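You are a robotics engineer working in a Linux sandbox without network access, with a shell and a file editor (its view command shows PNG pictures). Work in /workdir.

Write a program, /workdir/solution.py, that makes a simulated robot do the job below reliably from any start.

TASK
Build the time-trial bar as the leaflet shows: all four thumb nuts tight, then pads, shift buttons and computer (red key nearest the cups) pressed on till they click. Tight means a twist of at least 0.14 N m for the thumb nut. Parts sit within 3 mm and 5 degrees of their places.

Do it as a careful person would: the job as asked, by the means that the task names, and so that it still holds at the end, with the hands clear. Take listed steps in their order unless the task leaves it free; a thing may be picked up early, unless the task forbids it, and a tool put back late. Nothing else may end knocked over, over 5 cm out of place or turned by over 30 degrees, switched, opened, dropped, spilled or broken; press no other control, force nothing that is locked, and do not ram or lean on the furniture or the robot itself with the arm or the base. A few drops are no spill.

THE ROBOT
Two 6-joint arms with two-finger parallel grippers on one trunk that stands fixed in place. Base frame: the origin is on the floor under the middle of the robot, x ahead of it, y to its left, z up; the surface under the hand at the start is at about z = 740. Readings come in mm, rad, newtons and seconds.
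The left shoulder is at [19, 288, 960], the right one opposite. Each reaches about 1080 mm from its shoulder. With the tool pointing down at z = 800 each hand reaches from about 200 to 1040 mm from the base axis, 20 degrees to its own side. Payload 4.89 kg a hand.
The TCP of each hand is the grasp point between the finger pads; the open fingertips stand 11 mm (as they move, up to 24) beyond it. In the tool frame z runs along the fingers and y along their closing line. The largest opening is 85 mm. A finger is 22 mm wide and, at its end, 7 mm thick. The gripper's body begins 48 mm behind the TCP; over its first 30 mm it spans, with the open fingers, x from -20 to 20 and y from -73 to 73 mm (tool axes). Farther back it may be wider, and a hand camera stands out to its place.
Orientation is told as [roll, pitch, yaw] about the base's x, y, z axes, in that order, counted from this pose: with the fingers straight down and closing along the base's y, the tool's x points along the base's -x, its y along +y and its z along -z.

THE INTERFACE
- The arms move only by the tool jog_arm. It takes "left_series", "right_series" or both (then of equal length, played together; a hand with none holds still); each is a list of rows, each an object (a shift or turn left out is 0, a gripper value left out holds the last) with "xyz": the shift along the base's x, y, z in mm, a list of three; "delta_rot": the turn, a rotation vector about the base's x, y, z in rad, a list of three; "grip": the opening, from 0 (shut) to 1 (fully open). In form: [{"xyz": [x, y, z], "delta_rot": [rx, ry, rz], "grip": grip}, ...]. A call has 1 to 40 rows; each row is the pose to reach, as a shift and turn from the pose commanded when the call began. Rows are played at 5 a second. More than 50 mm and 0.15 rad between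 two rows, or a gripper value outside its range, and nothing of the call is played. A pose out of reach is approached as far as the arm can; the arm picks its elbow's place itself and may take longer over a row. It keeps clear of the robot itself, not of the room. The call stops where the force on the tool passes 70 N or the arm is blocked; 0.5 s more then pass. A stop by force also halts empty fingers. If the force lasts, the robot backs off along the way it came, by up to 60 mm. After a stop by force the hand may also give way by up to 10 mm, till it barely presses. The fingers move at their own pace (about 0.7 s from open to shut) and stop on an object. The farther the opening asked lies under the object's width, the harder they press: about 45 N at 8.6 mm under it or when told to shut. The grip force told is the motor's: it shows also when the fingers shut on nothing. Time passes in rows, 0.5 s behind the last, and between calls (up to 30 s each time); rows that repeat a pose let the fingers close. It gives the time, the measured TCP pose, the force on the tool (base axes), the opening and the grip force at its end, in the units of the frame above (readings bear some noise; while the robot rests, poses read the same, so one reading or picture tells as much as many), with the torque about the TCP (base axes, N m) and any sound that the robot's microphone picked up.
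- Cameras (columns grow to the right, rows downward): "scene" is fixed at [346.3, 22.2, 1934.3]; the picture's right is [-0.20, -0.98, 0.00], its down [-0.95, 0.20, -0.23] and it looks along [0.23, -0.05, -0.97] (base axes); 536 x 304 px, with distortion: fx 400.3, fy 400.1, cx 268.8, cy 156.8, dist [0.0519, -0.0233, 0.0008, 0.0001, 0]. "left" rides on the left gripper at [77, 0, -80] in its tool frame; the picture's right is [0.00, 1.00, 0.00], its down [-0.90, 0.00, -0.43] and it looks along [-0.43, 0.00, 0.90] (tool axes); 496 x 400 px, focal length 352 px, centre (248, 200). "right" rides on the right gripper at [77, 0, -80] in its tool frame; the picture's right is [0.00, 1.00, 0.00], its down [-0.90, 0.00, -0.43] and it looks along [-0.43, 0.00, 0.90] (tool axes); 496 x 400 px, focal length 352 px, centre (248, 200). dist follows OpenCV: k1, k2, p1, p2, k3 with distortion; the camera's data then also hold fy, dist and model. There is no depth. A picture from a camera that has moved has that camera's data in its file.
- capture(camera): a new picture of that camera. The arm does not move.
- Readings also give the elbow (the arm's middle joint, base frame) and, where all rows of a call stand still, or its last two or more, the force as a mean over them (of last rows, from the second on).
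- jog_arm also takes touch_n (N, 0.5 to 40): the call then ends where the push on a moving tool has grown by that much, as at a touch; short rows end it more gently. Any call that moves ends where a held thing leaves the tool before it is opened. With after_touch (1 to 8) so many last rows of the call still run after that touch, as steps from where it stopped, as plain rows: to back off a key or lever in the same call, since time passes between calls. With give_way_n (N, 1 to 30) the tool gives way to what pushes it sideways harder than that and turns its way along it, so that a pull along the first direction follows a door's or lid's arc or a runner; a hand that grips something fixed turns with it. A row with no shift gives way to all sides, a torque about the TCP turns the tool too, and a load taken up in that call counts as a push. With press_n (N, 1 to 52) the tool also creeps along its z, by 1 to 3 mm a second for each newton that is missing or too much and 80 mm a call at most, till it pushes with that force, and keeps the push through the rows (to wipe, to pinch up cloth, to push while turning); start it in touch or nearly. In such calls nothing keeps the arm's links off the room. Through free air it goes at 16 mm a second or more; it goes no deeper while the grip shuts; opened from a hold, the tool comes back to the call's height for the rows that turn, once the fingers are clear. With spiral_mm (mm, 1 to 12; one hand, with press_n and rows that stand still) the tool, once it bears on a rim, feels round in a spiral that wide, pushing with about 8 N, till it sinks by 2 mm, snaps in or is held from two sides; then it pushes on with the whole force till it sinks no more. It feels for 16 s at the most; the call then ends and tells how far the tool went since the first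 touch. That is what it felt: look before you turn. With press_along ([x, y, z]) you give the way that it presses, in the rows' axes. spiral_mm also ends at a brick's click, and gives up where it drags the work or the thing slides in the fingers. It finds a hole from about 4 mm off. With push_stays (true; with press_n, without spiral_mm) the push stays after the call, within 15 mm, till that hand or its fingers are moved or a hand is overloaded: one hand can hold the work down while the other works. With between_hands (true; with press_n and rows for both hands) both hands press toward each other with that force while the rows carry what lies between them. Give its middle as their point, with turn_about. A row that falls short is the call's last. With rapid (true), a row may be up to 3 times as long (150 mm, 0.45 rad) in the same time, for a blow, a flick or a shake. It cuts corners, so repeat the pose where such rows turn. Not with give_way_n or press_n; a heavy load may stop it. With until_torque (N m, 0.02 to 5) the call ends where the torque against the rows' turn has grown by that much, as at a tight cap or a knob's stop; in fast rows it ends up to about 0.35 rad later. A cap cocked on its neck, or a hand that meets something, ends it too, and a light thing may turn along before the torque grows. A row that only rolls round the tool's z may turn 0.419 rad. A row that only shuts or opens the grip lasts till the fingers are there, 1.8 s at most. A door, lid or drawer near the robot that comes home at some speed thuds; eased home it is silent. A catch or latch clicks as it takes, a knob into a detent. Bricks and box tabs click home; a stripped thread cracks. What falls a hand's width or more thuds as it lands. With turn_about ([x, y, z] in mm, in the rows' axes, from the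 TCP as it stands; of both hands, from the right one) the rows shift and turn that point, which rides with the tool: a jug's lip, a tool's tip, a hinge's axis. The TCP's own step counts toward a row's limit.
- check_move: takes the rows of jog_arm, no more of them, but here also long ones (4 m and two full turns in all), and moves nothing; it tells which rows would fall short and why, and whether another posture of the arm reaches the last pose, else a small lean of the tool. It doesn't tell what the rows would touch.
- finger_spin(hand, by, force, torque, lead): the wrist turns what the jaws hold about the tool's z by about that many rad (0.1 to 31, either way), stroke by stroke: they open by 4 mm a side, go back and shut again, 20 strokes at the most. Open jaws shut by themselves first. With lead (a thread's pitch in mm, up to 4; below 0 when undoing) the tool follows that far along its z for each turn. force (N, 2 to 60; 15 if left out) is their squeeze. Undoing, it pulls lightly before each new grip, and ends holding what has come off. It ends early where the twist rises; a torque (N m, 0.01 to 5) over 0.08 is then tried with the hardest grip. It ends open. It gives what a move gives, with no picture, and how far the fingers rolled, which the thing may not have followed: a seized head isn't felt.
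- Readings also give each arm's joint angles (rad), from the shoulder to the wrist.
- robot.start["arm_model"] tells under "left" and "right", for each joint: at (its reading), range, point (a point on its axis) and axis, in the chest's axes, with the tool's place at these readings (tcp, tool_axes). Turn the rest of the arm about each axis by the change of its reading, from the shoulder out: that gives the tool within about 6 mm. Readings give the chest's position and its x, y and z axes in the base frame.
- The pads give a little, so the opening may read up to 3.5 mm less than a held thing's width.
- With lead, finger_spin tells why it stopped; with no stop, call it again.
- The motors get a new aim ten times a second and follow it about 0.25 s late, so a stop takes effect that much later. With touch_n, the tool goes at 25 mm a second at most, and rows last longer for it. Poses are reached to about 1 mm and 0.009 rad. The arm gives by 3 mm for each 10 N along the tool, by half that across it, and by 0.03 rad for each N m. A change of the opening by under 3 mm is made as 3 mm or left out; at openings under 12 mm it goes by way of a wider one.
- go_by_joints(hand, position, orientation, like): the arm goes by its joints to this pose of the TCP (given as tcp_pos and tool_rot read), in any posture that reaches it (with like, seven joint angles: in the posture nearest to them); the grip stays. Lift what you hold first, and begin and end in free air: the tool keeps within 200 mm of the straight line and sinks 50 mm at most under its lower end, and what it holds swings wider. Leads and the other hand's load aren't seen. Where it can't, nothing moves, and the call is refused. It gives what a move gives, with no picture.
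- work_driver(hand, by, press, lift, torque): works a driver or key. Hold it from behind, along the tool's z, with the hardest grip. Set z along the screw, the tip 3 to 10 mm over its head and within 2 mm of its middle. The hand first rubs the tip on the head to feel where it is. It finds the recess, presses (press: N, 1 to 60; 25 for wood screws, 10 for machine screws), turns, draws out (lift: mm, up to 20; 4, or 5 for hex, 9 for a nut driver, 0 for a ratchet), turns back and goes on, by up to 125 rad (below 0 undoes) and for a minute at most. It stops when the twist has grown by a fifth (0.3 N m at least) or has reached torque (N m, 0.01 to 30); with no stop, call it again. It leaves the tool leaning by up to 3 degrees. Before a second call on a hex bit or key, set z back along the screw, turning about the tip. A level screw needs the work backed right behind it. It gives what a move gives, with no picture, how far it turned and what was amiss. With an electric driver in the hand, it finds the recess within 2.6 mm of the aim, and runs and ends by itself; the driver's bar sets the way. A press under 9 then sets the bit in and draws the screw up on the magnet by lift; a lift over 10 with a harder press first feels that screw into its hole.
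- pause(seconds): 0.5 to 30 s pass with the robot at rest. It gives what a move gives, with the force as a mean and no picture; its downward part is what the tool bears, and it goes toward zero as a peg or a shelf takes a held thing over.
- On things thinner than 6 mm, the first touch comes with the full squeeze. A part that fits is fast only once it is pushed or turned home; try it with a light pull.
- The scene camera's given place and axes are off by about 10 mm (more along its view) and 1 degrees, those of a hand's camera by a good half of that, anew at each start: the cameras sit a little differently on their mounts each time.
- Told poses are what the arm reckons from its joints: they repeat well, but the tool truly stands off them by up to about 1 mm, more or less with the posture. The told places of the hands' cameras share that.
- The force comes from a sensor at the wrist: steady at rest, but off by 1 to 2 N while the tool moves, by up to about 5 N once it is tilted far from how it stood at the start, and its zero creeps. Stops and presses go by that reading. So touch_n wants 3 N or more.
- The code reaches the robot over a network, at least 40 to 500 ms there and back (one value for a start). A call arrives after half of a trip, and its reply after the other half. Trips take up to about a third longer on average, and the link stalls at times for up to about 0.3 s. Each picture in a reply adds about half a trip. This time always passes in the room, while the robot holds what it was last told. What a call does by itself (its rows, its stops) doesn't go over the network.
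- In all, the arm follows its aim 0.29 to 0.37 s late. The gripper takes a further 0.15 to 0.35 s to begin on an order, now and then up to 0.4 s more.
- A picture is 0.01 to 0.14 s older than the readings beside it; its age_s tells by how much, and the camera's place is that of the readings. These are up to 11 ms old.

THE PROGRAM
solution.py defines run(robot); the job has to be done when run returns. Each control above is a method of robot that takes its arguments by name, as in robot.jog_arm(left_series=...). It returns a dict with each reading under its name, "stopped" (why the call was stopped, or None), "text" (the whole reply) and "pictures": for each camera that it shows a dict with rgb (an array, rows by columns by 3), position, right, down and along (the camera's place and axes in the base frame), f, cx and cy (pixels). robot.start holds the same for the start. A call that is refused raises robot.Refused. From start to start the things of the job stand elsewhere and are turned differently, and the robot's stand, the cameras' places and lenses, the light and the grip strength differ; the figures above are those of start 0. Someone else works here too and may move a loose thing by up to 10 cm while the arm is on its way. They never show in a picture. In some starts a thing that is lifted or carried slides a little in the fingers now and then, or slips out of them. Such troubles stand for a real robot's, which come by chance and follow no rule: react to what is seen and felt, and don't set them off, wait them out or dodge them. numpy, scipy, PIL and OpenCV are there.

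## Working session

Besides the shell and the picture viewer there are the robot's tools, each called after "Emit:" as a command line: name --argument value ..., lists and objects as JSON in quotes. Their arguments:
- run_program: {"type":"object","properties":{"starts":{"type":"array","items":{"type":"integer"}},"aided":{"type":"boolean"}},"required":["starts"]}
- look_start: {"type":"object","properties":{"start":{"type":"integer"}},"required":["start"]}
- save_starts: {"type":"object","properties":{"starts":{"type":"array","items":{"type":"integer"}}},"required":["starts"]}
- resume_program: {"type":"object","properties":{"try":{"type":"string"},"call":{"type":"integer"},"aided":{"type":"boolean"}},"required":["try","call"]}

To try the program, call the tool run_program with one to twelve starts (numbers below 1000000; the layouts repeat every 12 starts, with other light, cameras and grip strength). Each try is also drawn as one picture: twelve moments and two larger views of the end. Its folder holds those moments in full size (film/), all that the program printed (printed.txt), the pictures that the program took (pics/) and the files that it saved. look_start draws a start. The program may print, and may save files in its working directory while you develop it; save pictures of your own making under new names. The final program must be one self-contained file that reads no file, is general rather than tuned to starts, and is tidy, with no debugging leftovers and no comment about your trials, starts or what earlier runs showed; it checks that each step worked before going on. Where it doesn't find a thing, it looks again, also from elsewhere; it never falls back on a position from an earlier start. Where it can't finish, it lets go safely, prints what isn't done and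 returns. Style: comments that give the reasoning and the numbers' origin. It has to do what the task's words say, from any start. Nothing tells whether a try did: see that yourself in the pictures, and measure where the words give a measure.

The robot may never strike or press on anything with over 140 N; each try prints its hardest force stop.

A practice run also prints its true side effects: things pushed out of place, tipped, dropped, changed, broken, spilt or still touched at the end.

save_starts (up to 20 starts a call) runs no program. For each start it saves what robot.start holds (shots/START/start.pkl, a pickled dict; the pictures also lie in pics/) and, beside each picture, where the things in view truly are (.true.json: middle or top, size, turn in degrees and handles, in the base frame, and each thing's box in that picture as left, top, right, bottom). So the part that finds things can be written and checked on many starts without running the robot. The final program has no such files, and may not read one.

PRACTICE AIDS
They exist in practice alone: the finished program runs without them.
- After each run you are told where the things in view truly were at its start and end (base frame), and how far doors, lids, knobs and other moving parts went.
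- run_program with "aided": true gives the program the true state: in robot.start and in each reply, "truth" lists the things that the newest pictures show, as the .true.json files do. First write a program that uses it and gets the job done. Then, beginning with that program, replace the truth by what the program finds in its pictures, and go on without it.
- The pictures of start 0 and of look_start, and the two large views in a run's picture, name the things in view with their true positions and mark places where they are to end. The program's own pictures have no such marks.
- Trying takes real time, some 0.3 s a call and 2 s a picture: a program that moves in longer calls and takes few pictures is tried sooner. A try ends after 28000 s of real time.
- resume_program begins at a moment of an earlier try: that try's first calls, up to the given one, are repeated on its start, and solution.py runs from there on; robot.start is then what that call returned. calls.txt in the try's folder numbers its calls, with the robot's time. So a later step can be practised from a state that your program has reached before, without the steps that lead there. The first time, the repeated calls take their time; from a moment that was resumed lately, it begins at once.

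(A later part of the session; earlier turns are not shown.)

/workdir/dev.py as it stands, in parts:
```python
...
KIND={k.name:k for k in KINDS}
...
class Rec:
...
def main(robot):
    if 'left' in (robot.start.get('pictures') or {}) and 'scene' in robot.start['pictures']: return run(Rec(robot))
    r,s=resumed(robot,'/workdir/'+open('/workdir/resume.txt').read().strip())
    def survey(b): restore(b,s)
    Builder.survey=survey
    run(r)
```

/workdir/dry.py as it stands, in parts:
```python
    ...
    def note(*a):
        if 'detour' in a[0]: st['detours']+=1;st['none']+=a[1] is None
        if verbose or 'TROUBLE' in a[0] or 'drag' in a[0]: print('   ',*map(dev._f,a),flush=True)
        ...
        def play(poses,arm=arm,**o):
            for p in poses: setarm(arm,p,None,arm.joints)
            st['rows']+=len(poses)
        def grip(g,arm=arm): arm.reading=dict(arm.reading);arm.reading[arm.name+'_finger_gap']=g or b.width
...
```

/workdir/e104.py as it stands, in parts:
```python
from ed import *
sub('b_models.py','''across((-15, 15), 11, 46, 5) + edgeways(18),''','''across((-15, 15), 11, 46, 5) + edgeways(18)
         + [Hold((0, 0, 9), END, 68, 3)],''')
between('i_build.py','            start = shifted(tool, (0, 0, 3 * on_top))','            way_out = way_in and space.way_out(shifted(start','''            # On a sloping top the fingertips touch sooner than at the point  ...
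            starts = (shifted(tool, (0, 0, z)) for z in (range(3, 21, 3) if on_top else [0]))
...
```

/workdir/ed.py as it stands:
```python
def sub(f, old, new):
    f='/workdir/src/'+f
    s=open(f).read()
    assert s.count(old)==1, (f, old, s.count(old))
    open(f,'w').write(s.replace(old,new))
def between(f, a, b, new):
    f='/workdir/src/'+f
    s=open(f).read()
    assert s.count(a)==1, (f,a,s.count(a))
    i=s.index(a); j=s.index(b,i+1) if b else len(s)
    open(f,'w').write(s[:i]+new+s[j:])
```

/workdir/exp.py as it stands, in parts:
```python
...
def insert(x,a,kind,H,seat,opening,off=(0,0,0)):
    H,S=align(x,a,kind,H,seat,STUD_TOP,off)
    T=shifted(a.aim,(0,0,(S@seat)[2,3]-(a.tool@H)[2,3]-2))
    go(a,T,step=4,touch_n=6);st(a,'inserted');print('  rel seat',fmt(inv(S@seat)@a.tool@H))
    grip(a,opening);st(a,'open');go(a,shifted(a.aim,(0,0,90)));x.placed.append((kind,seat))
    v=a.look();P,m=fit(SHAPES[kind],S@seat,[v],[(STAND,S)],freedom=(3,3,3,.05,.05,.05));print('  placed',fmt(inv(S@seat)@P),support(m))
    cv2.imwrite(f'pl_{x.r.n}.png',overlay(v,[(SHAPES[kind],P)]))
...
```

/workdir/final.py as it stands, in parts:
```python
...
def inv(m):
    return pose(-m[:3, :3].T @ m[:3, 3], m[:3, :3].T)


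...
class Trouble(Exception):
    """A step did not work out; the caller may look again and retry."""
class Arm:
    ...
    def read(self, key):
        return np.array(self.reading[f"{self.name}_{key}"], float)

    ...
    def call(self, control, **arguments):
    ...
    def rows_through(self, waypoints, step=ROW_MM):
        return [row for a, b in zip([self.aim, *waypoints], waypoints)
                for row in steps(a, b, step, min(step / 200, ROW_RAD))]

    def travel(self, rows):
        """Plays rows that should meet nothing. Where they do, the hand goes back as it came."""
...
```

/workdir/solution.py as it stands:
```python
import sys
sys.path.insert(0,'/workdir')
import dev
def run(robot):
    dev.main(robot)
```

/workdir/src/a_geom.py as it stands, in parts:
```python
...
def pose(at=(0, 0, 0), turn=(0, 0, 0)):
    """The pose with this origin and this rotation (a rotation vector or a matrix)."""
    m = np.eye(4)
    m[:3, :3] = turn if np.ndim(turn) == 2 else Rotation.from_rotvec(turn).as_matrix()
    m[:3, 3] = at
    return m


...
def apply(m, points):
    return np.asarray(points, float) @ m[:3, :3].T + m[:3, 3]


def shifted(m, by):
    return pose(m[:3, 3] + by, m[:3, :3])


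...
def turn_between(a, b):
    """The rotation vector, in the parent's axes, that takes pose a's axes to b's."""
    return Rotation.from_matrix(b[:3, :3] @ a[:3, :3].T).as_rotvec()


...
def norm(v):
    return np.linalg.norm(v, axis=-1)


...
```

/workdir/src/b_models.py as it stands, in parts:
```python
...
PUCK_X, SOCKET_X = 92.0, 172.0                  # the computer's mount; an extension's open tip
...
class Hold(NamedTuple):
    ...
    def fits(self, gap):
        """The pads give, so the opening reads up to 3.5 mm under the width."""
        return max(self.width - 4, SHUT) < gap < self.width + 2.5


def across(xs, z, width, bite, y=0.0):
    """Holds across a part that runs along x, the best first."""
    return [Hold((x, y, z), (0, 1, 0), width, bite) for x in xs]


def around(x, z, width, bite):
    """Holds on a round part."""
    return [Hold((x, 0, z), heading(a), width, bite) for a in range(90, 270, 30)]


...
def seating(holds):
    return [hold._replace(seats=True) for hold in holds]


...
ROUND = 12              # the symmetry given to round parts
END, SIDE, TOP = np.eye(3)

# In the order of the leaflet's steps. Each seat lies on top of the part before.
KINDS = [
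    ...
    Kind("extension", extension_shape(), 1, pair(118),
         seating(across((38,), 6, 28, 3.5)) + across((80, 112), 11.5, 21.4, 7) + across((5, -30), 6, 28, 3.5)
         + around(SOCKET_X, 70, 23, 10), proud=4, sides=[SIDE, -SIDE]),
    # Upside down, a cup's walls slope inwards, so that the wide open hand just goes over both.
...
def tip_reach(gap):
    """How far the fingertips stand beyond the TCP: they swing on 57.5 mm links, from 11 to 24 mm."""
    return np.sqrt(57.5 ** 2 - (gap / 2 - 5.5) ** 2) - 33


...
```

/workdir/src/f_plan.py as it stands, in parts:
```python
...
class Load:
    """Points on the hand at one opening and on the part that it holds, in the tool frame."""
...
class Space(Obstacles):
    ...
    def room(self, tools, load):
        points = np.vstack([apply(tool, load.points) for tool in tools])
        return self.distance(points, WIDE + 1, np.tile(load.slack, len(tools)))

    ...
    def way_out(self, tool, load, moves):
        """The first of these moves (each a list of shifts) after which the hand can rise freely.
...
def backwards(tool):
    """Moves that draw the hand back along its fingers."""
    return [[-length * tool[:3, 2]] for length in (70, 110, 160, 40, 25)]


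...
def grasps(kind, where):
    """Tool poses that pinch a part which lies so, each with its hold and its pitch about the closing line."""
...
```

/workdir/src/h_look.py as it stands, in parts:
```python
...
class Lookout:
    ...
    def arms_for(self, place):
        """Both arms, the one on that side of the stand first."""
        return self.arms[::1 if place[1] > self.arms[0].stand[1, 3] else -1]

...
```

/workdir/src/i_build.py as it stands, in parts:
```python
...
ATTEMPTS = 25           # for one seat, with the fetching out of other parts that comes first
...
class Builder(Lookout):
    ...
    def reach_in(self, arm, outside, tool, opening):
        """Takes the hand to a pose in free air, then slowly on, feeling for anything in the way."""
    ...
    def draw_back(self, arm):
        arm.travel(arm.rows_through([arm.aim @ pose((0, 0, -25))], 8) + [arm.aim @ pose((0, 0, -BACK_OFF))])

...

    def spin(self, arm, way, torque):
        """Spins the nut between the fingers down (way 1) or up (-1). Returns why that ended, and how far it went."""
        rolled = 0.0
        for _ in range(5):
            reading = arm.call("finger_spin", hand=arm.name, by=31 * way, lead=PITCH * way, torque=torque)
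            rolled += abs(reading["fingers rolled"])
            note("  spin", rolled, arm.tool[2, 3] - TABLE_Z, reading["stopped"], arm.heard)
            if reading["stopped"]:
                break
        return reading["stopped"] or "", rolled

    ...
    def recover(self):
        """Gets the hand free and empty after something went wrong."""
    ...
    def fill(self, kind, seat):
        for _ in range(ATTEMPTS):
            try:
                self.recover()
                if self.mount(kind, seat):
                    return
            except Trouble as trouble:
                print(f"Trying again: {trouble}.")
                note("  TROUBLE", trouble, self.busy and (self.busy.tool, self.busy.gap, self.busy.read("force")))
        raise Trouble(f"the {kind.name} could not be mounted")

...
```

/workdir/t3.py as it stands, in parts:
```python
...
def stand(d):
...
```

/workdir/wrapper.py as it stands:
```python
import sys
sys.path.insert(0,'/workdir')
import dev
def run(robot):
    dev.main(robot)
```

```bash
cd /workdir && cat make.py && python3 - <<'E'
from ed import *
sub('b_models.py','''END, SIDE, TOP = np.eye(3)
''','''END, SIDE, TOP = np.eye(3)
TUBE_HOLDS = across((80, 112), 11.5, 21.4, 7)       # on the level length of an extension's tube
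''')
sub('b_models.py','''         seating(across((38,), 6, 28, 3.5)) + across((80, 112), 11.5, 21.4, 7) + across((5, -30), 6, 28, 3.5)
         + around(SOCKET_X, 70, 23, 10), proud=4, sides=[SIDE, -SIDE]),''','''         seating(across((38,), 6, 28, 3.5)) + TUBE_HOLDS + across((5, -30), 6, 28, 3.5) + around(SOCKET_X, 70, 23, 10),
         proud=4, sides=[SIDE, -SIDE]),''')
sub('i_build.py','''    def spin(self, arm, way, torque):''','''    def centre(self, y):
        """The play of its holes lets an extension's tip stand up to 4 mm aside. A pinch on its tube centres it."""
        part = next(p for p in self.scene.parts if p.kind.name == "extension" and p.seat[1, 3] == y)
        hold = TUBE_HOLDS[-1]
        for arm in self.arms_for(apply(self.arms[0].stand, part.seat[:3, 3])):
            space, hand = self.scene.space(arm), Load(hold.width + 14)
            for tool in (tool for tool, each, _ in grasps(part.kind, arm.stand @ part.seat) if each is hold):
                way = space.room([tool], hand) > 2 and space.way_out(tool, hand, backwards(tool))
                if way:
                    self.reach_in(arm, way[-1], tool, hand.gap)
                    arm.grip(0)
                    pinched = hold.fits(arm.gap)
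                    note("  centre", arm.name, arm.gap, arm.read("force"), inv(tool) @ arm.tool, inv(arm.stand) @ tool)
                    arm.grip(hand.gap)
                    arm.travel(arm.rows_through(way, 8))
                    if not pinched:
                        raise Trouble("the fingers didn't shut on the extension")
                    return

    def spin(self, arm, way, torque):''')
sub('i_build.py','''        for _ in range(ATTEMPTS):
            try:
                self.recover()
''','''        for attempt in range(ATTEMPTS):
            try:
                self.recover()
                # The rear nut, being the first on its side, clamps the extension as it stands.
                if kind.fastening == "screw" and seat[0, 3] < 0 and attempt < 4:
                    self.centre(seat[1, 3])
''')
E
python3 make.py; cat dry.py | head -60
```

```text
import glob,re,ast,sys
text=''.join(open(f).read() for f in sorted(glob.glob('/workdir/src/*.py')))
lines=[l for l in text.split('\n') if not re.search(r'^\s*(note|keep|checkpoint)\(|: note\(',l)]
text='\n'.join(lines)
# leftovers that only the notes needed
text=text.replace("""        if best:
        if max(best, firm)""","""        if max(best, firm)""")
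text=text.replace("belief, fitted = examine(kind.shape, where, views[-1:], self.scene.built(arm, part), (2, 2, 2, 0.02, 0.02, 0.03))","belief, _ = examine(kind.shape, where, views[-1:], self.scene.built(arm, part), (2, 2, 2, 0.02, 0.02, 0.03))")
text=text.replace("            free = self.reach_in(arm, outside, start, 0)","            self.reach_in(arm, outside, start, 0)")
tree=ast.parse(text)
open('/workdir/final.py','w').write(text)
# unused locals / names
for fn in ast.walk(tree):
    if isinstance(fn,ast.FunctionDef):
        st={n.id for n in ast.walk(fn) if isinstance(n,ast.Name) and isinstance(n.ctx,ast.Store)}|{a.arg for a in fn.args.args}
        ld={n.id for n in ast.walk(fn) if isinstance(n,ast.Name) and isinstance(n.ctx,ast.Load)}
        u=st-ld-{'_','self'}
        if u: print('unused',fn.name,u)
names=[n.name for n in ast.walk(tree) if isinstance(n,(ast.FunctionDef,ast.ClassDef))]+[t.id for n in tree.body if isinstance(n,ast.Assign) for t in ast.walk(n) if isinstance(t,ast.Name) and isinstance(t.ctx,ast.Store)]
for n in names:
    if len(re.findall(r'\b'+n+r'\b',text))<2: print('never used',n)
print(len(text.split('\n')),'lines; longest',max(map(len,text.split('\n'))),'; >120:',sum(len(l)>120 for l in text.split('\n')))
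never used run
never used __post_init__
2551 lines; longest 120 ; >120: 0
# kinematic dry run with routes, from the first checkpoint of a run
from sv import *
import dev,sys
WORLDS={0:('024_start24',64),1:('024_start25',66),2:('024_start38',67),3:('024_start27',65),4:('024_start40',62),5:('025_start29',67),6:('025_start30',63),7:('025_start31',64),8:('024_start32',65),9:('024_start45',62),10:('024_start46',62),11:('025_start35',79)}
def setarm(arm,T,gap=None,near=None):
    q=arm.solve(T,near);r=dict(arm.reading);j=np.array(r[arm.name+'_joint angles'],float)
    assert q is not None,fmt(T)
    j[arm.turning]=q;r[arm.name+'_joint angles']=j;r[arm.name+'_tcp_pos']=T[:3,3];r[arm.name+'_tool_rot']=Rotation.from_matrix(T[:3,:3]@DOWN).as_euler('xyz');r['stopped']=None
    if gap is not None: r[arm.name+'_finger_gap']=gap
    arm.reading=r;arm.aim=T;arm.tcp_bias=np.zeros(3)
def kinematic(b,verbose=False):
    st=dict(rows=0,detours=0,none=0);b.st=st
    def note(*a):
        if 'detour' in a[0]: st['detours']+=1;st['none']+=a[1] is None
        if verbose or 'TROUBLE' in a[0] or 'drag' in a[0]: print('   ',*map(dev._f,a),flush=True)
    dev.note=note;dev.checkpoint=lambda b:None;dev.keep=lambda *a:None
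    for arm in b.arms:
        def play(poses,arm=arm,**o):
            for p in poses: setarm(arm,p,None,arm.joints)
            st['rows']+=len(poses)
        def grip(g,arm=arm): arm.reading=dict(arm.reading);arm.reading[arm.name+'_finger_gap']=g or b.width
        arm.play=play;arm.grip=grip;arm.reaches=lambda r:True;arm.look=lambda arm=arm:Sight(arm,arm.tool,arm.gap);arm.relax=lambda f:None
        setarm(arm,tool_down((300,280*arm.side,1200)),85)
    b.busy=None;b.width=0
    for arm in b.arms: b.park(arm)
    def inspect(arm,part,first=None):
        if not b.look_at(b.arms[::arm.side],part.kind.shape,part.pose,part,220,[],first): raise Trouble('no look')
        return True
    take=b.take
    def take2(p,g):
        b.width=g.hold.width
        if g.room<4 or len(g.way_out)>1 or not g.hold.seats or tilt_of(g.held)<2.8 or g.arm is not b.arms_for(p.middle)[0]: print(f'[{p.kind.name} {g.arm.name} {np.round(g.hold.centre).tolist()} t{180-deg(tilt_of(p.pose@inv(g.held))):.0f} r{g.room:.1f}]',end='',flush=True)
        return take(p,g)
    def put_on(seat,turned):
        p,g=b.carried;b.carry(g.arm.stand@at_height(turned,p.kind.hover)@inv(g.held));g.arm.play([g.arm.stand@turned@inv(g.held)]);b.let_go(0);b.draw_back(g.arm);p.seat=seat;print('.',end='',flush=True)
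    def set_down(spots):
        p,g=b.carried;T=(b.spot_for(g.arm,p,spots,g.hold,g.held) or (0,None))[1]
        if T is None: raise Trouble('no spot')
        b.carry(shifted(T,(0,0,50)));g.arm.play([T]);p,w=b.let_go(0);p.pose=w;p.fell=False;b.draw_back(g.arm);print('>',end='',flush=True)
    lose=Part.lose
    def hunt(p): p.pose=flat(*p.last);p.last=None;print('H',end='')
    b.hunt=hunt
    b.inspect,b.take,b.put_on,b.set_down=inspect,take2,put_on,set_down;b.survey=lambda:None
    return b
if __name__=='__main__':
  for n in map(int,sys.argv[1:]):
    b=kinematic(runworld(*WORLDS[n]));t0=time.time();print('==',n,'missing',len(b.scene.missing()),'park',b.arms[0].aim[:3,3],b.scene.high,flush=True)
    v=b.inner_views();print(len(v),len(b.outer_views()),b.st,end=' ')
    try: b.build();b.withdraw()
    except Trouble as e: print('FAIL',e)
    print('   t',round(time.time()-t0),b.st,flush=True)
```

Emit:
resume_program --try "043_start116" --call 525

```text
start 116: the program ran to its end; ended at 2452 s after 398 calls; force stops 0; side effects: none; picture: runs/044_start116/film.png
truly, at the start (base frame, mm): tall red riser middle [727.0, 174.0, 750.0], turned -54.0 degrees; tall red riser middle [667.0, -230.0, 750.0], turned 167.0 degrees; short silver riser middle [619.0, 238.0, 745.0], turned -92.0 degrees; blue bridge middle [732.0, -22.0, 746.0], turned -87.0 degrees; bar extension middle [583.0, 447.0, 782.0], turned -105.0 degrees; bar extension middle [675.0, -340.0, 782.0], turned -83.0 degrees; white arm cup middle [424.0, 180.0, 750.0], turned 5.0 degrees; white arm cup middle [394.0, -390.0, 750.0], turned 78.0 degrees; thumb nut middle [647.0, 146.0, 746.0], turned -169.0 degrees; thumb nut middle [508.0, -210.0, 746.0], turned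 94.0 degrees; grey arm pad middle [805.0, 359.0, 750.0], turned 157.0 degrees; orange shift button middle [677.0, 308.0, 752.0], turned -49.0 degrees; thumb nut middle [560.0, 21.0, 746.0], turned -20.0 degrees; thumb nut middle [398.0, -280.0, 746.0], turned -25.0 degrees; grey arm pad middle [659.0, -424.0, 750.0], turned -92.0 degrees; orange shift button middle [513.0, 21.0, 752.0], turned 52.0 degrees
truly, at the end (base frame, mm): tall red riser middle [600.0, -30.0, 830.0], turned -90.0 degrees; tall red riser middle [600.0, -140.0, 830.0], turned 90.0 degrees; short silver riser middle [600.0, -140.0, 845.0], turned -90.0 degrees; blue bridge middle [633.0, -86.0, 856.0], turned -90.0 degrees; bar extension middle [664.0, -140.0, 900.0], turned -90.0 degrees; bar extension middle [663.0, -30.0, 900.0], turned -90.0 degrees; white arm cup middle [601.0, -30.0, 880.0], turned 90.0 degrees; white arm cup middle [600.0, -140.0, 880.0], turned 89.0 degrees; grey arm pad middle [601.0, -30.0, 884.0], turned 90.0 degrees; orange shift button middle [772.0, -30.0, 949.0], turned -44.0 degrees; grey arm pad middle [600.0, -140.0, 884.0], turned -90.0 degrees; orange shift button middle [772.0, -140.0, 949.0], turned 77.0 degrees; bike computer middle [692.0, -86.0, 867.0], turned -90.0 degrees
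Trying again: the left arm was stopped: stopped in row 6 (left hand): the held thing left the tool; the commanded pose is now the measured one.
The bar is built.
```

```bash
cd /workdir && grep -n "centre\|STEP\|let go\|lowered\|felt\|spin\|press" runs/044_start116/log.txt | sed 's/  */ /g' | cut -c1-170; tail -3 runs/044_start116/calls.txt | cut -c1-200
```

```text
1:[525 0s] STEP thumb nut [-22. 55. 134.]
3:[536 1101s] centre left 22.10 [ 0.4 -1.2 0.2] [-0.1 0.09 0.05] [ 0.15 -0.11 -0.21] [112. 55. 146.76] [-180. -0.02 -180. ]
15:[567 1154s] lowered 6.02 [-0.1 -0.7 0.4] 
16:[568 1161s] felt 5.92 [ 0. -0.4 0.7] stopped in row 3 (left hand): it sank and bears again, or is held from two sides; the commanded pose is now th 
17:[569 1226s] spin 18.85 165.24 None 
18:[570 1289s] spin 34.56 163.34 None 
19:[571 1315s] spin 36.79 163.14 the twist at the wrist rose to the torque asked for 
20:[571 1315s] let go [ 1.15 -0.18 1.44] [ 0.89 0.95 -100.48]
22:[574 1318s] STEP thumb nut [-22. -55. 134.]
25:[585 1344s] centre right 22.10 [0.5 0. 0.3] [ 0.07 -0.19 -0.1 ] [-0.07 -0.06 -0.04] [112.03 -55. 146.76] [-180. -0.11 -180. ]
33:[606 1380s] lowered 5.25 [ 1.5 -0.4 0.6] 
34:[607 1386s] felt 5.14 [ 0.2 -1.5 1.5] stopped in row 3 (right hand): it sank and bears again, or is held from two sides; the commanded pose is now t 
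35:[608 1452s] spin 18.15 164.57 None 
36:[609 1516s] spin 33.86 161.17 None 
37:[610 1551s] spin 37.37 161.27 the twist at the wrist rose to the torque asked for 
38:[610 1551s] let go [ 0.01 -0.37 -0.85] [-0.08 0.34 17.73]
40:[613 1554s] STEP thumb nut [ 22. 55. 134.]
49:[635 1591s] lowered 5.24 [ 0.5 -0.2 0.2] 
50:[636 1597s] felt 5.04 [ 1.5 -0.1 1.5] stopped in row 3 (right hand): it sank and bears again, or is held from two sides; the commanded pose is now t 
51:[637 1662s] spin 17.98 165.08 None 
52:[638 1725s] spin 33.69 163.08 None 
53:[639 1760s] spin 37.19 162.98 the twist at the wrist rose to the torque asked for 
54:[639 1760s] let go [-0.07 -0.38 0.75] [-0.65 -0.59 14.79]
56:[642 1764s] STEP thumb nut [ 22. -55. 134.]
71:[688 1855s] lowered 5.34 [ 1.1 -0.7 0. ] 
72:[689 1861s] felt 5.24 [ 1.4 -0.2 0.9] stopped in row 3 (left hand): it sank and bears again, or is held from two sides; the commanded pose is now th 
73:[690 1926s] spin 19.02 164.44 None 
74:[691 1990s] spin 34.73 162.94 None 
75:[692 2015s] spin 36.97 162.94 the twist at the wrist rose to the torque asked for 
76:[692 2015s] let go [-0.06 0.36 1.14] [ 0.59 -0.22 -106.8 ]
78:[695 2019s] STEP pad [ 0. 55. 134.]
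98:[757 2157s] lowered 3.33 [ 0.9 -0.9 1.1] 
99:[758 2160s] press 12 136.62 [-2.7 1.9 12.9] 
100:[759 2162s] press 20 136.52 [-2.2 2.3 18.9] 
101:[760 2164s] press 28 136.22 [-3.7 1.6 27.9] 
102:[761 2166s] press 36 135.92 [-4.8 4.2 35.7] 
103:[770 2182s] press 12 145.22 [ 0.1 -0.5 12.2] 
104:[771 2184s] press 20 145.02 [-1.5 -0.6 20. ] 
105:[772 2186s] press 28 144.82 [-2.8 0.2 27.7] 
106:[773 2188s] press 36 144.72 [-3.8 1.2 35.5] 
107:[774 2191s] press 44 143.92 [-5. 5.2 45.6] snap
108:[774 2191s] let go [ 4.87 -0.8 10.25] [-0.23 -0.63 0.06]
110:[781 2201s] STEP pad [ 0. -55. 134.]
120:[801 2242s] lowered 1.64 [ 0.3 -0.8 -0.2] 
121:[802 2244s] press 12 135.41 [-1.9 -2. 10. ] 
122:[803 2246s] press 20 135.31 [-3.6 -2.7 19. ] 
123:[804 2248s] press 28 135.21 [-5.7 -3.2 27.6] 
124:[805 2250s] press 36 134.01 [-6.8 -3.7 35. ] snap
125:[805 2250s] let go [-0.22 0.53 0.04] [-0.13 -0.45 -0.23]
127:[812 2259s] STEP shift button [172. 55. 197.]
139:[839 2302s] lowered 7.95 [ 0.5 -0.8 0.8] 
140:[840 2305s] felt 1.95 [ 0.7 -0.6 2.3] stopped in row 3 (left hand): it sank and bears again, or is held from two sides; the commanded pose is now th 
141:[841 2307s] press 12 198.68 [ 0.4 -0.3 11.8] 
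142:[842 2310s] press 20 198.57 [-0.6 0.1 18.7] 
143:[843 2312s] press 28 197.67 [-4.8 1.7 27.5] snap
144:[843 2312s] let go [-0.96 0.2 0.75] [-0.3 -0.33 -0.13]
146:[850 2321s] STEP shift button [172. -55. 197.]
159:[876 2363s] lowered 1.51 [ 0.4 -1.4 1.8] 
160:[877 2365s] press 12 198.30 [ 0.1 -0.3 11.4] 
161:[878 2368s] press 20 197.21 [ 1.1 -1.1 19.6] snap
162:[878 2368s] let go [ 0.07 -0.05 0.22] [-0.41 -0.17 -0.21]
164:[885 2376s] STEP computer [ 92. 0. 118.]
174:[909 2429s] lowered 1.27 [ 0.9 -0.5 0.3] 
175:[910 2431s] press 12 119.22 [-0.7 -1.7 11.2] 
176:[911 2434s] press 20 119.02 [-0.8 -2.1 19. ] 
177:[912 2436s] press 28 118.22 [-2.5 -3.1 27. ] snap
178:[912 2436s] let go [ 0.68 -0.29 0.17] [ 0.03 -0.05 0.12]
921 2447.4 s jog_arm
922 2447.7 s check_move
923 2451.9 s jog_arm
```

```bash
cd /workdir && echo runs/044_start116/cp695.pkl > resume.txt && cat > e105.py <<'E'
import sys; sys.path.insert(0,'/workdir')
from dev import *
import dev
def run(robot):
    def build(b):
        b.survey()
        for seat in KIND['thumb nut'].seats:
            arm=b.arms_for(apply(b.arms[0].stand,seat[:3,3]))[0]
            tool=arm.stand@seat@pose((0,0,3.5+tip_reach(20)),DOWN)
            b.reach_in(arm,shifted(tool,(0,0,60)),tool,28)
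            t0=arm.read('ft_torque')[2]
            arm.grip(0);a0=arm.aim;out=[]
            for k in range(1,9):
                arm.play([a0@pose(turn=(0,0,0.025*k))]*4)
                out.append(f"{turn_between(a0,arm.tool)[2]:.3f}:{arm.read('ft_torque')[2]-t0:.3f}")
                if abs(arm.read('ft_torque')[2]-t0)>0.3: break
            print(seat[:3,3],arm.name,round(arm.gap,1),' '.join(out))
            arm.grip(28);b.draw_back(arm)
        raise Trouble('enough')
    Builder.build=build
    dev.main(robot)
E
cp e105.py solution.py
```

```text
(no output)
```

Emit:
resume_program --try "044_start116" --call 695

```text
start 116: the program ran to its end; ended at 1872 s after 73 calls; force stops 0; side effects: none; picture: runs/045_start116/film.png
truly, at the start (base frame, mm): tall red riser middle [727.0, 174.0, 750.0], turned -54.0 degrees; tall red riser middle [667.0, -230.0, 750.0], turned 167.0 degrees; short silver riser middle [619.0, 238.0, 745.0], turned -92.0 degrees; blue bridge middle [732.0, -22.0, 746.0], turned -87.0 degrees; bar extension middle [583.0, 447.0, 782.0], turned -105.0 degrees; bar extension middle [675.0, -340.0, 782.0], turned -83.0 degrees; white arm cup middle [424.0, 180.0, 750.0], turned 5.0 degrees; white arm cup middle [394.0, -390.0, 750.0], turned 78.0 degrees; thumb nut middle [647.0, 146.0, 746.0], turned -169.0 degrees; thumb nut middle [508.0, -210.0, 746.0], turned 94.0 degrees; grey arm pad middle [805.0, 359.0, 750.0], turned 157.0 degrees; orange shift button middle [677.0, 308.0, 752.0], turned -49.0 degrees; thumb nut middle [560.0, 21.0, 746.0], turned -20.0 degrees; thumb nut middle [398.0, -280.0, 746.0], turned -25.0 degrees; grey arm pad middle [659.0, -424.0, 750.0], turned -92.0 degrees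; orange shift button middle [513.0, 21.0, 752.0], turned 52.0 degrees
truly, at the end (base frame, mm): tall red riser middle [600.0, -30.0, 830.0], turned -90.0 degrees; tall red riser middle [600.0, -140.0, 830.0], turned 90.0 degrees; short silver riser middle [600.0, -140.0, 845.0], turned -90.0 degrees; blue bridge middle [633.0, -86.0, 856.0], turned -90.0 degrees; bar extension middle [663.0, -140.0, 900.0], turned -90.0 degrees; bar extension middle [663.0, -30.0, 900.0], turned -90.0 degrees; white arm cup middle [601.0, -30.0, 880.0], turned 90.0 degrees; white arm cup middle [600.0, -140.0, 880.0], turned 89.0 degrees; thumb nut middle [578.0, -30.0, 880.0], turned 120.0 degrees; thumb nut middle [506.0, -210.0, 746.0], turned 100.0 degrees; grey arm pad middle [805.0, 359.0, 750.0], turned 157.0 degrees; orange shift button middle [677.0, 308.0, 752.0], turned -49.0 degrees; thumb nut middle [622.0, -140.0, 880.0], turned -1.0 degrees; thumb nut middle [398.0, -279.0, 746.0], turned -25.0 degrees; grey arm pad middle [659.0, -424.0, 750.0], turned -92.0 degrees; orange shift button middle [513.0, 21.0, 752.0], turned 52.0 degrees
[-22.  55. 134.] left 19.8 -0.021:0.280 -0.040:0.260 -0.066:0.250 -0.093:0.290 -0.119:0.270 -0.143:0.290 -0.168:0.320
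[-22. -55. 134.] right 5.8 -0.015:0.200 -0.047:0.200 -0.068:0.200 -0.092:0.190 -0.122:0.180 -0.145:0.170 -0.165:0.160 -0.192:0.160
[ 22.  55. 134.] left 5.8 -0.017:0.220 -0.042:0.200 -0.065:0.180 -0.096:0.160 -0.117:0.150 -0.143:0.150 -0.164:0.120 -0.193:0.150
[ 22. -55. 134.] right 19.5 -0.019:0.160 -0.043:0.100 -0.068:0.090 -0.092:0.070 -0.119:0.040 -0.145:0.120 -0.169:0.070 -0.195:0.080
Given up: enough.
Not mounted: pad, pad, shift button, shift button, computer.
```

```bash
cd /workdir && echo runs/043_start116/cp525.pkl > resume.txt && cat > e105.py <<'E'
import sys; sys.path.insert(0,'/workdir')
from dev import *
import dev
def run(robot):
    fill=Builder.fill
    def fill2(b,kind,seat):
        if kind.name!='pad': return fill(b,kind,seat)
        for seat in KIND['thumb nut'].seats:
            arm=b.arms_for(apply(b.arms[0].stand,seat[:3,3]))[0]
            tool=arm.stand@seat@pose((0,0,3.5+tip_reach(20)),DOWN)
            b.reach_in(arm,shifted(tool,(0,0,60)),tool,28)
            t0=arm.read('ft_torque')[2]
            arm.grip(0);a0=arm.aim;out=[f"grip:{arm.read('ft_torque')[2]-t0:.3f}"]
            for k in range(1,11):
                arm.play([a0@pose(turn=(0,0,0.025*k))]*4)
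                out.append(f"{turn_between(a0,arm.tool)[2]:.3f}:{arm.read('ft_torque')[2]-t0:.2f}")
                if abs(arm.read('ft_torque')[2]-t0)>0.4: break
            print(seat[:3,3],arm.name,round(arm.gap,1),' '.join(out))
            arm.grip(28);b.draw_back(arm)
        raise Trouble('enough')
    Builder.fill=fill2
    dev.main(robot)
E
cp e105.py solution.py
```

```text
(no output)
```

Emit:
resume_program --try "043_start116" --call 525

```text
start 116: the program ran to its end; ended at 2218 s after 285 calls; force stops 0; side effects: none; picture: runs/046_start116/film.png
truly, at the start (base frame, mm): tall red riser middle [727.0, 174.0, 750.0], turned -54.0 degrees; tall red riser middle [667.0, -230.0, 750.0], turned 167.0 degrees; short silver riser middle [619.0, 238.0, 745.0], turned -92.0 degrees; blue bridge middle [732.0, -22.0, 746.0], turned -87.0 degrees; bar extension middle [583.0, 447.0, 782.0], turned -105.0 degrees; bar extension middle [675.0, -340.0, 782.0], turned -83.0 degrees; white arm cup middle [424.0, 180.0, 750.0], turned 5.0 degrees; white arm cup middle [394.0, -390.0, 750.0], turned 78.0 degrees; thumb nut middle [647.0, 146.0, 746.0], turned -169.0 degrees; thumb nut middle [508.0, -210.0, 746.0], turned 94.0 degrees; grey arm pad middle [805.0, 359.0, 750.0], turned 157.0 degrees; orange shift button middle [677.0, 308.0, 752.0], turned -49.0 degrees; thumb nut middle [560.0, 21.0, 746.0], turned -20.0 degrees; thumb nut middle [398.0, -280.0, 746.0], turned -25.0 degrees; grey arm pad middle [659.0, -424.0, 750.0], turned -92.0 degrees; orange shift button middle [513.0, 21.0, 752.0], turned 52.0 degrees
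truly, at the end (base frame, mm): tall red riser middle [600.0, -30.0, 830.0], turned -90.0 degrees; tall red riser middle [600.0, -140.0, 830.0], turned 90.0 degrees; short silver riser middle [600.0, -140.0, 845.0], turned -90.0 degrees; blue bridge middle [633.0, -86.0, 856.0], turned -90.0 degrees; bar extension middle [663.0, -140.0, 900.0], turned -90.0 degrees; bar extension middle [663.0, -30.0, 900.0], turned -90.0 degrees; white arm cup middle [601.0, -30.0, 880.0], turned 90.0 degrees; white arm cup middle [600.0, -140.0, 880.0], turned 89.0 degrees; thumb nut middle [578.0, -30.0, 880.0], turned 118.0 degrees; thumb nut middle [578.0, -140.0, 880.0], turned 112.0 degrees; grey arm pad middle [805.0, 359.0, 750.0], turned 157.0 degrees; orange shift button middle [677.0, 308.0, 752.0], turned -49.0 degrees; thumb nut middle [622.0, -140.0, 880.0], turned -4.0 degrees; thumb nut middle [622.0, -30.0, 880.0], turned -6.0 degrees; grey arm pad middle [659.0, -424.0, 750.0], turned -92.0 degrees; orange shift button middle [513.0, 21.0, 752.0], turned 52.0 degrees
Trying again: the thumb nut has slid in the fingers.
[-22.  55. 134.] left 19.8 grip:-0.030 -0.016:0.20 -0.041:0.15 -0.065:0.30 -0.090:0.26 -0.116:0.34 -0.140:0.30 -0.167:0.23 -0.187:0.21 -0.219:0.16 -0.242:0.19
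[-22. -55. 134.] right 19.5 grip:0.110 -0.019:0.05 -0.044:0.18 -0.068:0.08 -0.096:0.26 -0.119:0.20 -0.142:0.23 -0.166:0.24 -0.196:0.19 -0.216:0.29 -0.243:0.28
[ 22.  55. 134.] left 19.5 grip:0.010 -0.017:0.20 -0.039:0.24 -0.068:0.18 -0.092:0.15 -0.114:0.19 -0.144:0.22 -0.167:0.18 -0.191:0.08 -0.217:0.09 -0.242:0.12
[ 22. -55. 134.] right 19.5 grip:-0.030 -0.020:0.25 -0.043:0.12 -0.072:0.12 -0.095:0.12 -0.119:0.02 -0.144:0.04 -0.170:-0.01 -0.198:0.04 -0.224:0.08 -0.249:0.10
Given up: enough.
Not mounted: pad, pad, shift button, shift button, computer.
```

```bash
cd /workdir && echo runs/043_start116/cp673.pkl > resume.txt && cat > e106.py <<'E'
import sys; sys.path.insert(0,'/workdir')
from dev import *
import dev
def run(robot):
    def build(b):
        b.survey()
        for n,seat in enumerate(KIND['thumb nut'].seats):
            arm=b.arms_for(apply(b.arms[0].stand,seat[:3,3]))[0]
            tool=arm.stand@seat@pose((0,0,3.5+tip_reach(20)),DOWN);at=(arm.stand@seat)[:2,3]
            def angle():
                t=arm.robot.capture(camera=arm.name)['truth'];t=t['things'] if isinstance(t,dict) else t
                return [(x['yaw'],x['centre'][2]) for x in t if x['name']=='thumb nut' and norm(np.array(x['centre'][:2])-at)<8]
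            b.reach_in(arm,shifted(tool,(0,0,60)),tool,28)
            print(seat[:3,3],arm.name,'as left',angle())
            if n<2: b.draw_back(arm);continue
            r=arm.call('finger_spin',hand=arm.name,by=-2,lead=-1,torque=1.0);print('  undo',r['fingers rolled'],r['stopped'],angle())
            arm.grip(28)
            for tq in (0.05,0.1,0.14,0.18,0.22,0.26,0.3,0.36,0.45,0.6)[:10 if n==3 else 7]:
                r=arm.call('finger_spin',hand=arm.name,by=4,lead=1,torque=tq);print('  ',tq,r['fingers rolled'],str(r['stopped'])[-30:],r.get('heard'),angle())
            arm.grip(28);b.draw_back(arm)
        raise Trouble('enough')
    Builder.build=build
    dev.main(robot)
E
cp e106.py solution.py
```

```text
(no output)
```

Emit:
resume_program --try "043_start116" --call 673 --aided true

```text
start 116: the program ran to its end; ended at 2382 s after 80 calls; force stops 0; side effects: none; picture: runs/047_start116/film.png
truly, at the start (base frame, mm): tall red riser middle [727.0, 174.0, 750.0], turned -54.0 degrees; tall red riser middle [667.0, -230.0, 750.0], turned 167.0 degrees; short silver riser middle [619.0, 238.0, 745.0], turned -92.0 degrees; blue bridge middle [732.0, -22.0, 746.0], turned -87.0 degrees; bar extension middle [583.0, 447.0, 782.0], turned -105.0 degrees; bar extension middle [675.0, -340.0, 782.0], turned -83.0 degrees; white arm cup middle [424.0, 180.0, 750.0], turned 5.0 degrees; white arm cup middle [394.0, -390.0, 750.0], turned 78.0 degrees; thumb nut middle [647.0, 146.0, 746.0], turned -169.0 degrees; thumb nut middle [508.0, -210.0, 746.0], turned 94.0 degrees; grey arm pad middle [805.0, 359.0, 750.0], turned 157.0 degrees; orange shift button middle [677.0, 308.0, 752.0], turned -49.0 degrees; thumb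 nut middle [560.0, 21.0, 746.0], turned -20.0 degrees; thumb nut middle [398.0, -280.0, 746.0], turned -25.0 degrees; grey arm pad middle [659.0, -424.0, 750.0], turned -92.0 degrees; orange shift button middle [513.0, 21.0, 752.0], turned 52.0 degrees
truly, at the end (base frame, mm): tall red riser middle [600.0, -30.0, 830.0], turned -90.0 degrees; tall red riser middle [600.0, -140.0, 830.0], turned 90.0 degrees; short silver riser middle [600.0, -140.0, 845.0], turned -90.0 degrees; blue bridge middle [633.0, -86.0, 856.0], turned -90.0 degrees; bar extension middle [664.0, -139.0, 900.0], turned -89.0 degrees; bar extension middle [663.0, -30.0, 900.0], turned -90.0 degrees; white arm cup middle [601.0, -30.0, 880.0], turned 90.0 degrees; white arm cup middle [600.0, -140.0, 880.0], turned 90.0 degrees; thumb nut middle [578.0, -30.0, 880.0], turned 121.0 degrees; thumb nut middle [578.0, -140.0, 880.0], turned 118.0 degrees; grey arm pad middle [805.0, 359.0, 750.0], turned 157.0 degrees; orange shift button middle [677.0, 308.0, 752.0], turned -49.0 degrees; thumb nut middle [622.0, -140.0, 880.0], turned -8.0 degrees; thumb nut middle [622.0, -30.0, 880.0], turned -5.0 degrees; grey arm pad middle [659.0, -424.0, 750.0], turned -92.0 degrees; orange shift button middle [513.0, 21.0, 752.0], turned 52.0 degrees
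[-22.  55. 134.] left as left [(121.0, 880.0)]
[-22. -55. 134.] right as left [(118.0, 880.0)]
[ 22.  55. 134.] left as left [(-8.0, 880.0)]
  undo -2.007 None [(82.0, 880.0)]
   0.05 1.065 t rose to the torque asked for None [(6.0, 880.0)]
   0.1 0.0 t rose to the torque asked for None [(5.0, 880.0)]
   0.14 0.0 t rose to the torque asked for None [(4.0, 880.0)]
   0.18 0.0 t rose to the torque asked for None [(3.0, 880.0)]
   0.22 0.0 t rose to the torque asked for None [(0.0, 880.0)]
   0.26 0.0 t rose to the torque asked for None [(-5.0, 880.0)]
   0.3 0.0 t rose to the torque asked for None [(-6.0, 880.0)]
[ 22. -55. 134.] right as left [(-5.0, 880.0)]
  undo -2.007 None [(79.0, 880.0)]
   0.05 1.065 t rose to the torque asked for None [(15.0, 880.0)]
   0.1 0.0 t rose to the torque asked for None [(12.0, 880.0)]
   0.14 0.0 t rose to the torque asked for None [(9.0, 880.0)]
   0.18 0.0 t rose to the torque asked for None [(9.0, 880.0)]
   0.22 0.0 t rose to the torque asked for None [(6.0, 880.0)]
   0.26 0.0 t rose to the torque asked for None [(0.0, 880.0)]
   0.3 0.0 t rose to the torque asked for None [(0.0, 880.0)]
   0.36 2.967 t rose to the torque asked for None [(-5.0, 880.0)]
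   0.45 2.793 t rose to the torque asked for None [(-6.0, 880.0)]
   0.6 3.997 None None [(-8.0, 880.0)]
Given up: enough.
Not mounted: pad, pad, shift button, shift button, computer.
```

```bash
cd /workdir && cp wrapper.py solution.py && python3 make.py && cp final.py final_048.py
```

```text
never used run
never used __post_init__
2551 lines; longest 120 ; >120: 0
```

Emit:
run_program --starts '[118,119,120,121]'

```text
start 118: the program ran to its end; ended at 2187 s after 820 calls; force stops 0; side effects: none; picture: runs/048_start118/film.png
truly, at the start (base frame, mm): tall red riser middle [792.0, 312.0, 750.0], turned 104.0 degrees; tall red riser middle [587.0, -428.0, 750.0], turned -45.0 degrees; short silver riser middle [718.0, 42.0, 745.0], turned -129.0 degrees; short silver riser middle [477.0, -506.0, 745.0], turned -23.0 degrees; blue bridge middle [681.0, -92.0, 746.0], turned -90.0 degrees; bar extension middle [443.0, 124.0, 782.0], turned 85.0 degrees; bar extension middle [646.0, -292.0, 782.0], turned -90.0 degrees; white arm cup middle [514.0, 334.0, 750.0], turned -98.0 degrees; white arm cup middle [333.0, -337.0, 750.0], turned -114.0 degrees; thumb nut middle [374.0, -59.0, 746.0], turned 131.0 degrees; thumb nut middle [612.0, 341.0, 746.0], turned 33.0 degrees; grey arm pad middle [704.0, 211.0, 750.0], turned -162.0 degrees; orange shift button middle [640.0, -218.0, 752.0], turned 55.0 degrees; thumb nut middle [512.0, -166.0, 746.0], turned -177.0 degrees; thumb nut middle [488.0, -278.0, 746.0], turned 116.0 degrees; grey arm pad middle [774.0, -469.0, 750.0], turned -74.0 degrees
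truly, at the end (base frame, mm): tall red riser middle [550.0, -140.0, 830.0], turned -90.0 degrees; short silver riser middle [550.0, -141.0, 845.0], turned -90.0 degrees; blue bridge middle [583.0, -85.0, 856.0], turned -90.0 degrees; bar extension middle [613.0, -30.0, 900.0], turned -90.0 degrees; bar extension middle [613.0, -140.0, 900.0], turned -90.0 degrees; white arm cup middle [551.0, -31.0, 880.0], turned -90.0 degrees; white arm cup middle [550.0, -140.0, 880.0], turned -90.0 degrees; grey arm pad middle [551.0, -31.0, 884.0], turned -90.0 degrees; orange shift button middle [722.0, -140.0, 949.0], turned -31.0 degrees; grey arm pad middle [550.0, -140.0, 884.0], turned -90.0 degrees; orange shift button middle [722.0, -30.0, 949.0], turned -92.0 degrees; bike computer middle [642.0, -85.0, 867.0], turned -90.0 degrees
Trying again: the fingers didn't shut on the thumb nut.
The bar is built.

start 119: the program ran to its end; ended at 2281 s after 929 calls; force stops 0; side effects: none; picture: runs/048_start119/film.png
truly, at the start (base frame, mm): tall red riser middle [546.0, 392.0, 750.0], turned -103.0 degrees; tall red riser middle [477.0, -541.0, 750.0], turned 65.0 degrees; short silver riser middle [453.0, 477.0, 745.0], turned -142.0 degrees; short silver riser middle [752.0, -547.0, 745.0], turned -90.0 degrees; blue bridge middle [712.0, 75.0, 746.0], turned 24.0 degrees; bar extension middle [658.0, 225.0, 782.0], turned -93.0 degrees; bar extension middle [444.0, -158.0, 782.0], turned 73.0 degrees; white arm cup middle [609.0, 307.0, 750.0], turned -94.0 degrees; white arm cup middle [482.0, -383.0, 750.0], turned -155.0 degrees; thumb nut middle [541.0, 71.0, 746.0], turned -53.0 degrees; thumb nut middle [492.0, 171.0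, 746.0], turned 42.0 degrees; grey arm pad middle [651.0, 438.0, 750.0], turned -30.0 degrees; orange shift button middle [795.0, 336.0, 752.0], turned -57.0 degrees; thumb nut middle [532.0, -6.0, 746.0], turned -173.0 degrees; thumb nut middle [580.0, -259.0, 746.0], turned -119.0 degrees; grey arm pad middle [927.0, -403.0, 750.0], turned -140.0 degrees
truly, at the end (base frame, mm): tall red riser middle [600.0, -90.0, 830.0], turned 90.0 degrees; short silver riser middle [600.0, -91.0, 845.0], turned 90.0 degrees; blue bridge middle [633.0, -36.0, 856.0], turned -90.0 degrees; bar extension middle [664.0, 19.0, 900.0], turned -90.0 degrees; bar extension middle [664.0, -90.0, 900.0], turned -90.0 degrees; white arm cup middle [601.0, 20.0, 880.0], turned -90.0 degrees; white arm cup middle [600.0, -90.0, 880.0], turned -90.0 degrees; grey arm pad middle [600.0, -90.0, 884.0], turned -90.0 degrees; orange shift button middle [772.0, 19.0, 949.0], turned -47.0 degrees; grey arm pad middle [601.0, 20.0, 884.0], turned -90.0 degrees; orange shift button middle [772.0, -91.0, 949.0], turned 90.0 degrees; bike computer middle [692.0, -36.0, 867.0], turned -90.0 degrees
Trying again: the fingers didn't shut on the silver riser.
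Trying again: the right arm was stopped: stopped in row 6 (right hand): the held thing left the tool; the commanded pose is now the measured one.
Trying again: the right arm was stopped: stopped in row 5 (right hand): the held thing left the tool; the commanded pose is now the measured one.
Trying again: the left arm was stopped: stopped in row 6 (left hand): the held thing left the tool; the commanded pose is now the measured one.
Trying again: the fingers didn't shut on the thumb nut.
The bar is built.

start 120: the program ran to its end; ended at 2115 s after 805 calls; force stops 0; side effects: none; picture: runs/048_start120/film.png
truly, at the start (base frame, mm): tall red riser middle [627.0, 342.0, 750.0], turned 52.0 degrees; tall red riser middle [789.0, -478.0, 750.0], turned -94.0 degrees; short silver riser middle [861.0, 399.0, 745.0], turned 152.0 degrees; short silver riser middle [846.0, -350.0, 745.0], turned 50.0 degrees; blue bridge middle [798.0, -31.0, 746.0], turned -88.0 degrees; bar extension middle [720.0, 163.0, 782.0], turned 53.0 degrees; bar extension middle [692.0, -248.0, 782.0], turned -102.0 degrees; white arm cup middle [595.0, 485.0, 750.0], turned 14.0 degrees; white arm cup middle [626.0, -377.0, 750.0], turned -92.0 degrees; thumb nut middle [522.0, 166.0, 746.0], turned -84.0 degrees; thumb nut middle [582.0, -69.0, 746.0], turned 121.0 degrees; grey arm pad middle [751.0, 327.0, 750.0], turned -74.0 degrees; orange shift button middle [534.0, 20.0, 752.0], turned -177.0 degrees; thumb nut middle [544.0, -397.0, 746.0], turned -96.0 degrees; thumb nut middle [495.0, -53.0, 746.0], turned 158.0 degrees; grey arm pad middle [434.0, -249.0, 750.0], turned -122.0 degrees
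truly, at the end (base frame, mm): tall red riser middle [650.0, 20.0, 830.0], turned 90.0 degrees; tall red riser middle [650.0, -90.0, 830.0], turned -90.0 degrees; short silver riser middle [650.0, 20.0, 845.0], turned 90.0 degrees; short silver riser middle [650.0, -90.0, 845.0], turned 90.0 degrees; blue bridge middle [683.0, -35.0, 856.0], turned -90.0 degrees; bar extension middle [713.0, 20.0, 900.0], turned -90.0 degrees; bar extension middle [714.0, -90.0, 900.0], turned -90.0 degrees; white arm cup middle [650.0, -90.0, 880.0], turned 90.0 degrees; white arm cup middle [650.0, 20.0, 880.0], turned -90.0 degrees; grey arm pad middle [650.0, 20.0, 884.0], turned -90.0 degrees; orange shift button middle [822.0, 20.0, 949.0], turned 180.0 degrees; grey arm pad middle [650.0, -90.0, 884.0], turned -90.0 degrees; orange shift button middle [822.0, -90.0, 949.0], turned 124.0 degrees; bike computer middle [742.0, -35.0, 867.0], turned -90.0 degrees
Trying again: the fingers didn't shut on the red riser.
The bar is built.

start 121: the program ran to its end; ended at 1982 s after 904 calls; force stops 0; side effects: none; picture: runs/048_start121/film.png
truly, at the start (base frame, mm): tall red riser middle [868.0, 204.0, 750.0], turned 23.0 degrees; tall red riser middle [512.0, -399.0, 750.0], turned 0.0 degrees; short silver riser middle [639.0, 410.0, 745.0], turned 17.0 degrees; short silver riser middle [846.0, -598.0, 745.0], turned 1.0 degrees; blue bridge middle [798.0, -35.0, 746.0], turned -90.0 degrees; bar extension middle [649.0, 245.0, 782.0], turned -79.0 degrees; bar extension middle [546.0, -273.0, 782.0], turned -93.0 degrees; white arm cup middle [528.0, 375.0, 750.0], turned 33.0 degrees; white arm cup middle [669.0, -387.0, 750.0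], turned 120.0 degrees; thumb nut middle [501.0, 106.0, 746.0], turned 19.0 degrees; grey arm pad middle [810.0, 372.0, 750.0], turned -89.0 degrees; orange shift button middle [788.0, 80.0, 752.0], turned 34.0 degrees; thumb nut middle [567.0, 178.0, 746.0], turned -154.0 degrees; thumb nut middle [567.0, -95.0, 746.0], turned 108.0 degrees; grey arm pad middle [388.0, -80.0, 750.0], turned -123.0 degrees; orange shift button middle [454.0, -206.0, 752.0], turned -155.0 degrees
truly, at the end (base frame, mm): tall red riser middle [650.0, -90.0, 830.0], turned 90.0 degrees; short silver riser middle [650.0, -90.0, 845.0], turned 90.0 degrees; blue bridge middle [683.0, -35.0, 856.0], turned -90.0 degrees; bar extension middle [714.0, 20.0, 900.0], turned -90.0 degrees; bar extension middle [714.0, -90.0, 900.0], turned -90.0 degrees; white arm cup middle [650.0, 21.0, 880.0], turned 90.0 degrees; white arm cup middle [650.0, -91.0, 880.0], turned 90.0 degrees; grey arm pad middle [650.0, 21.0, 884.0], turned -90.0 degrees; orange shift button middle [822.0, 21.0, 949.0], turned 107.0 degrees; grey arm pad middle [650.0, -91.0, 884.0], turned -90.0 degrees; orange shift button middle [822.0, -90.0, 949.0], turned -165.0 degrees; bike computer middle [742.0, -35.0, 867.0], turned -90.0 degrees
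Trying again: the left arm was stopped: stopped in row 5 (left hand): the held thing left the tool; the commanded pose is now the measured one.
Trying again: the left arm was stopped: stopped in row 3 (left hand): the held thing left the tool; the commanded pose is now the measured one.
Trying again: the right arm was stopped: stopped in row 4 (right hand): the held thing left the tool; the commanded pose is now the measured one.
Trying again: the fingers didn't shut on the cup.
The bar is built.
```

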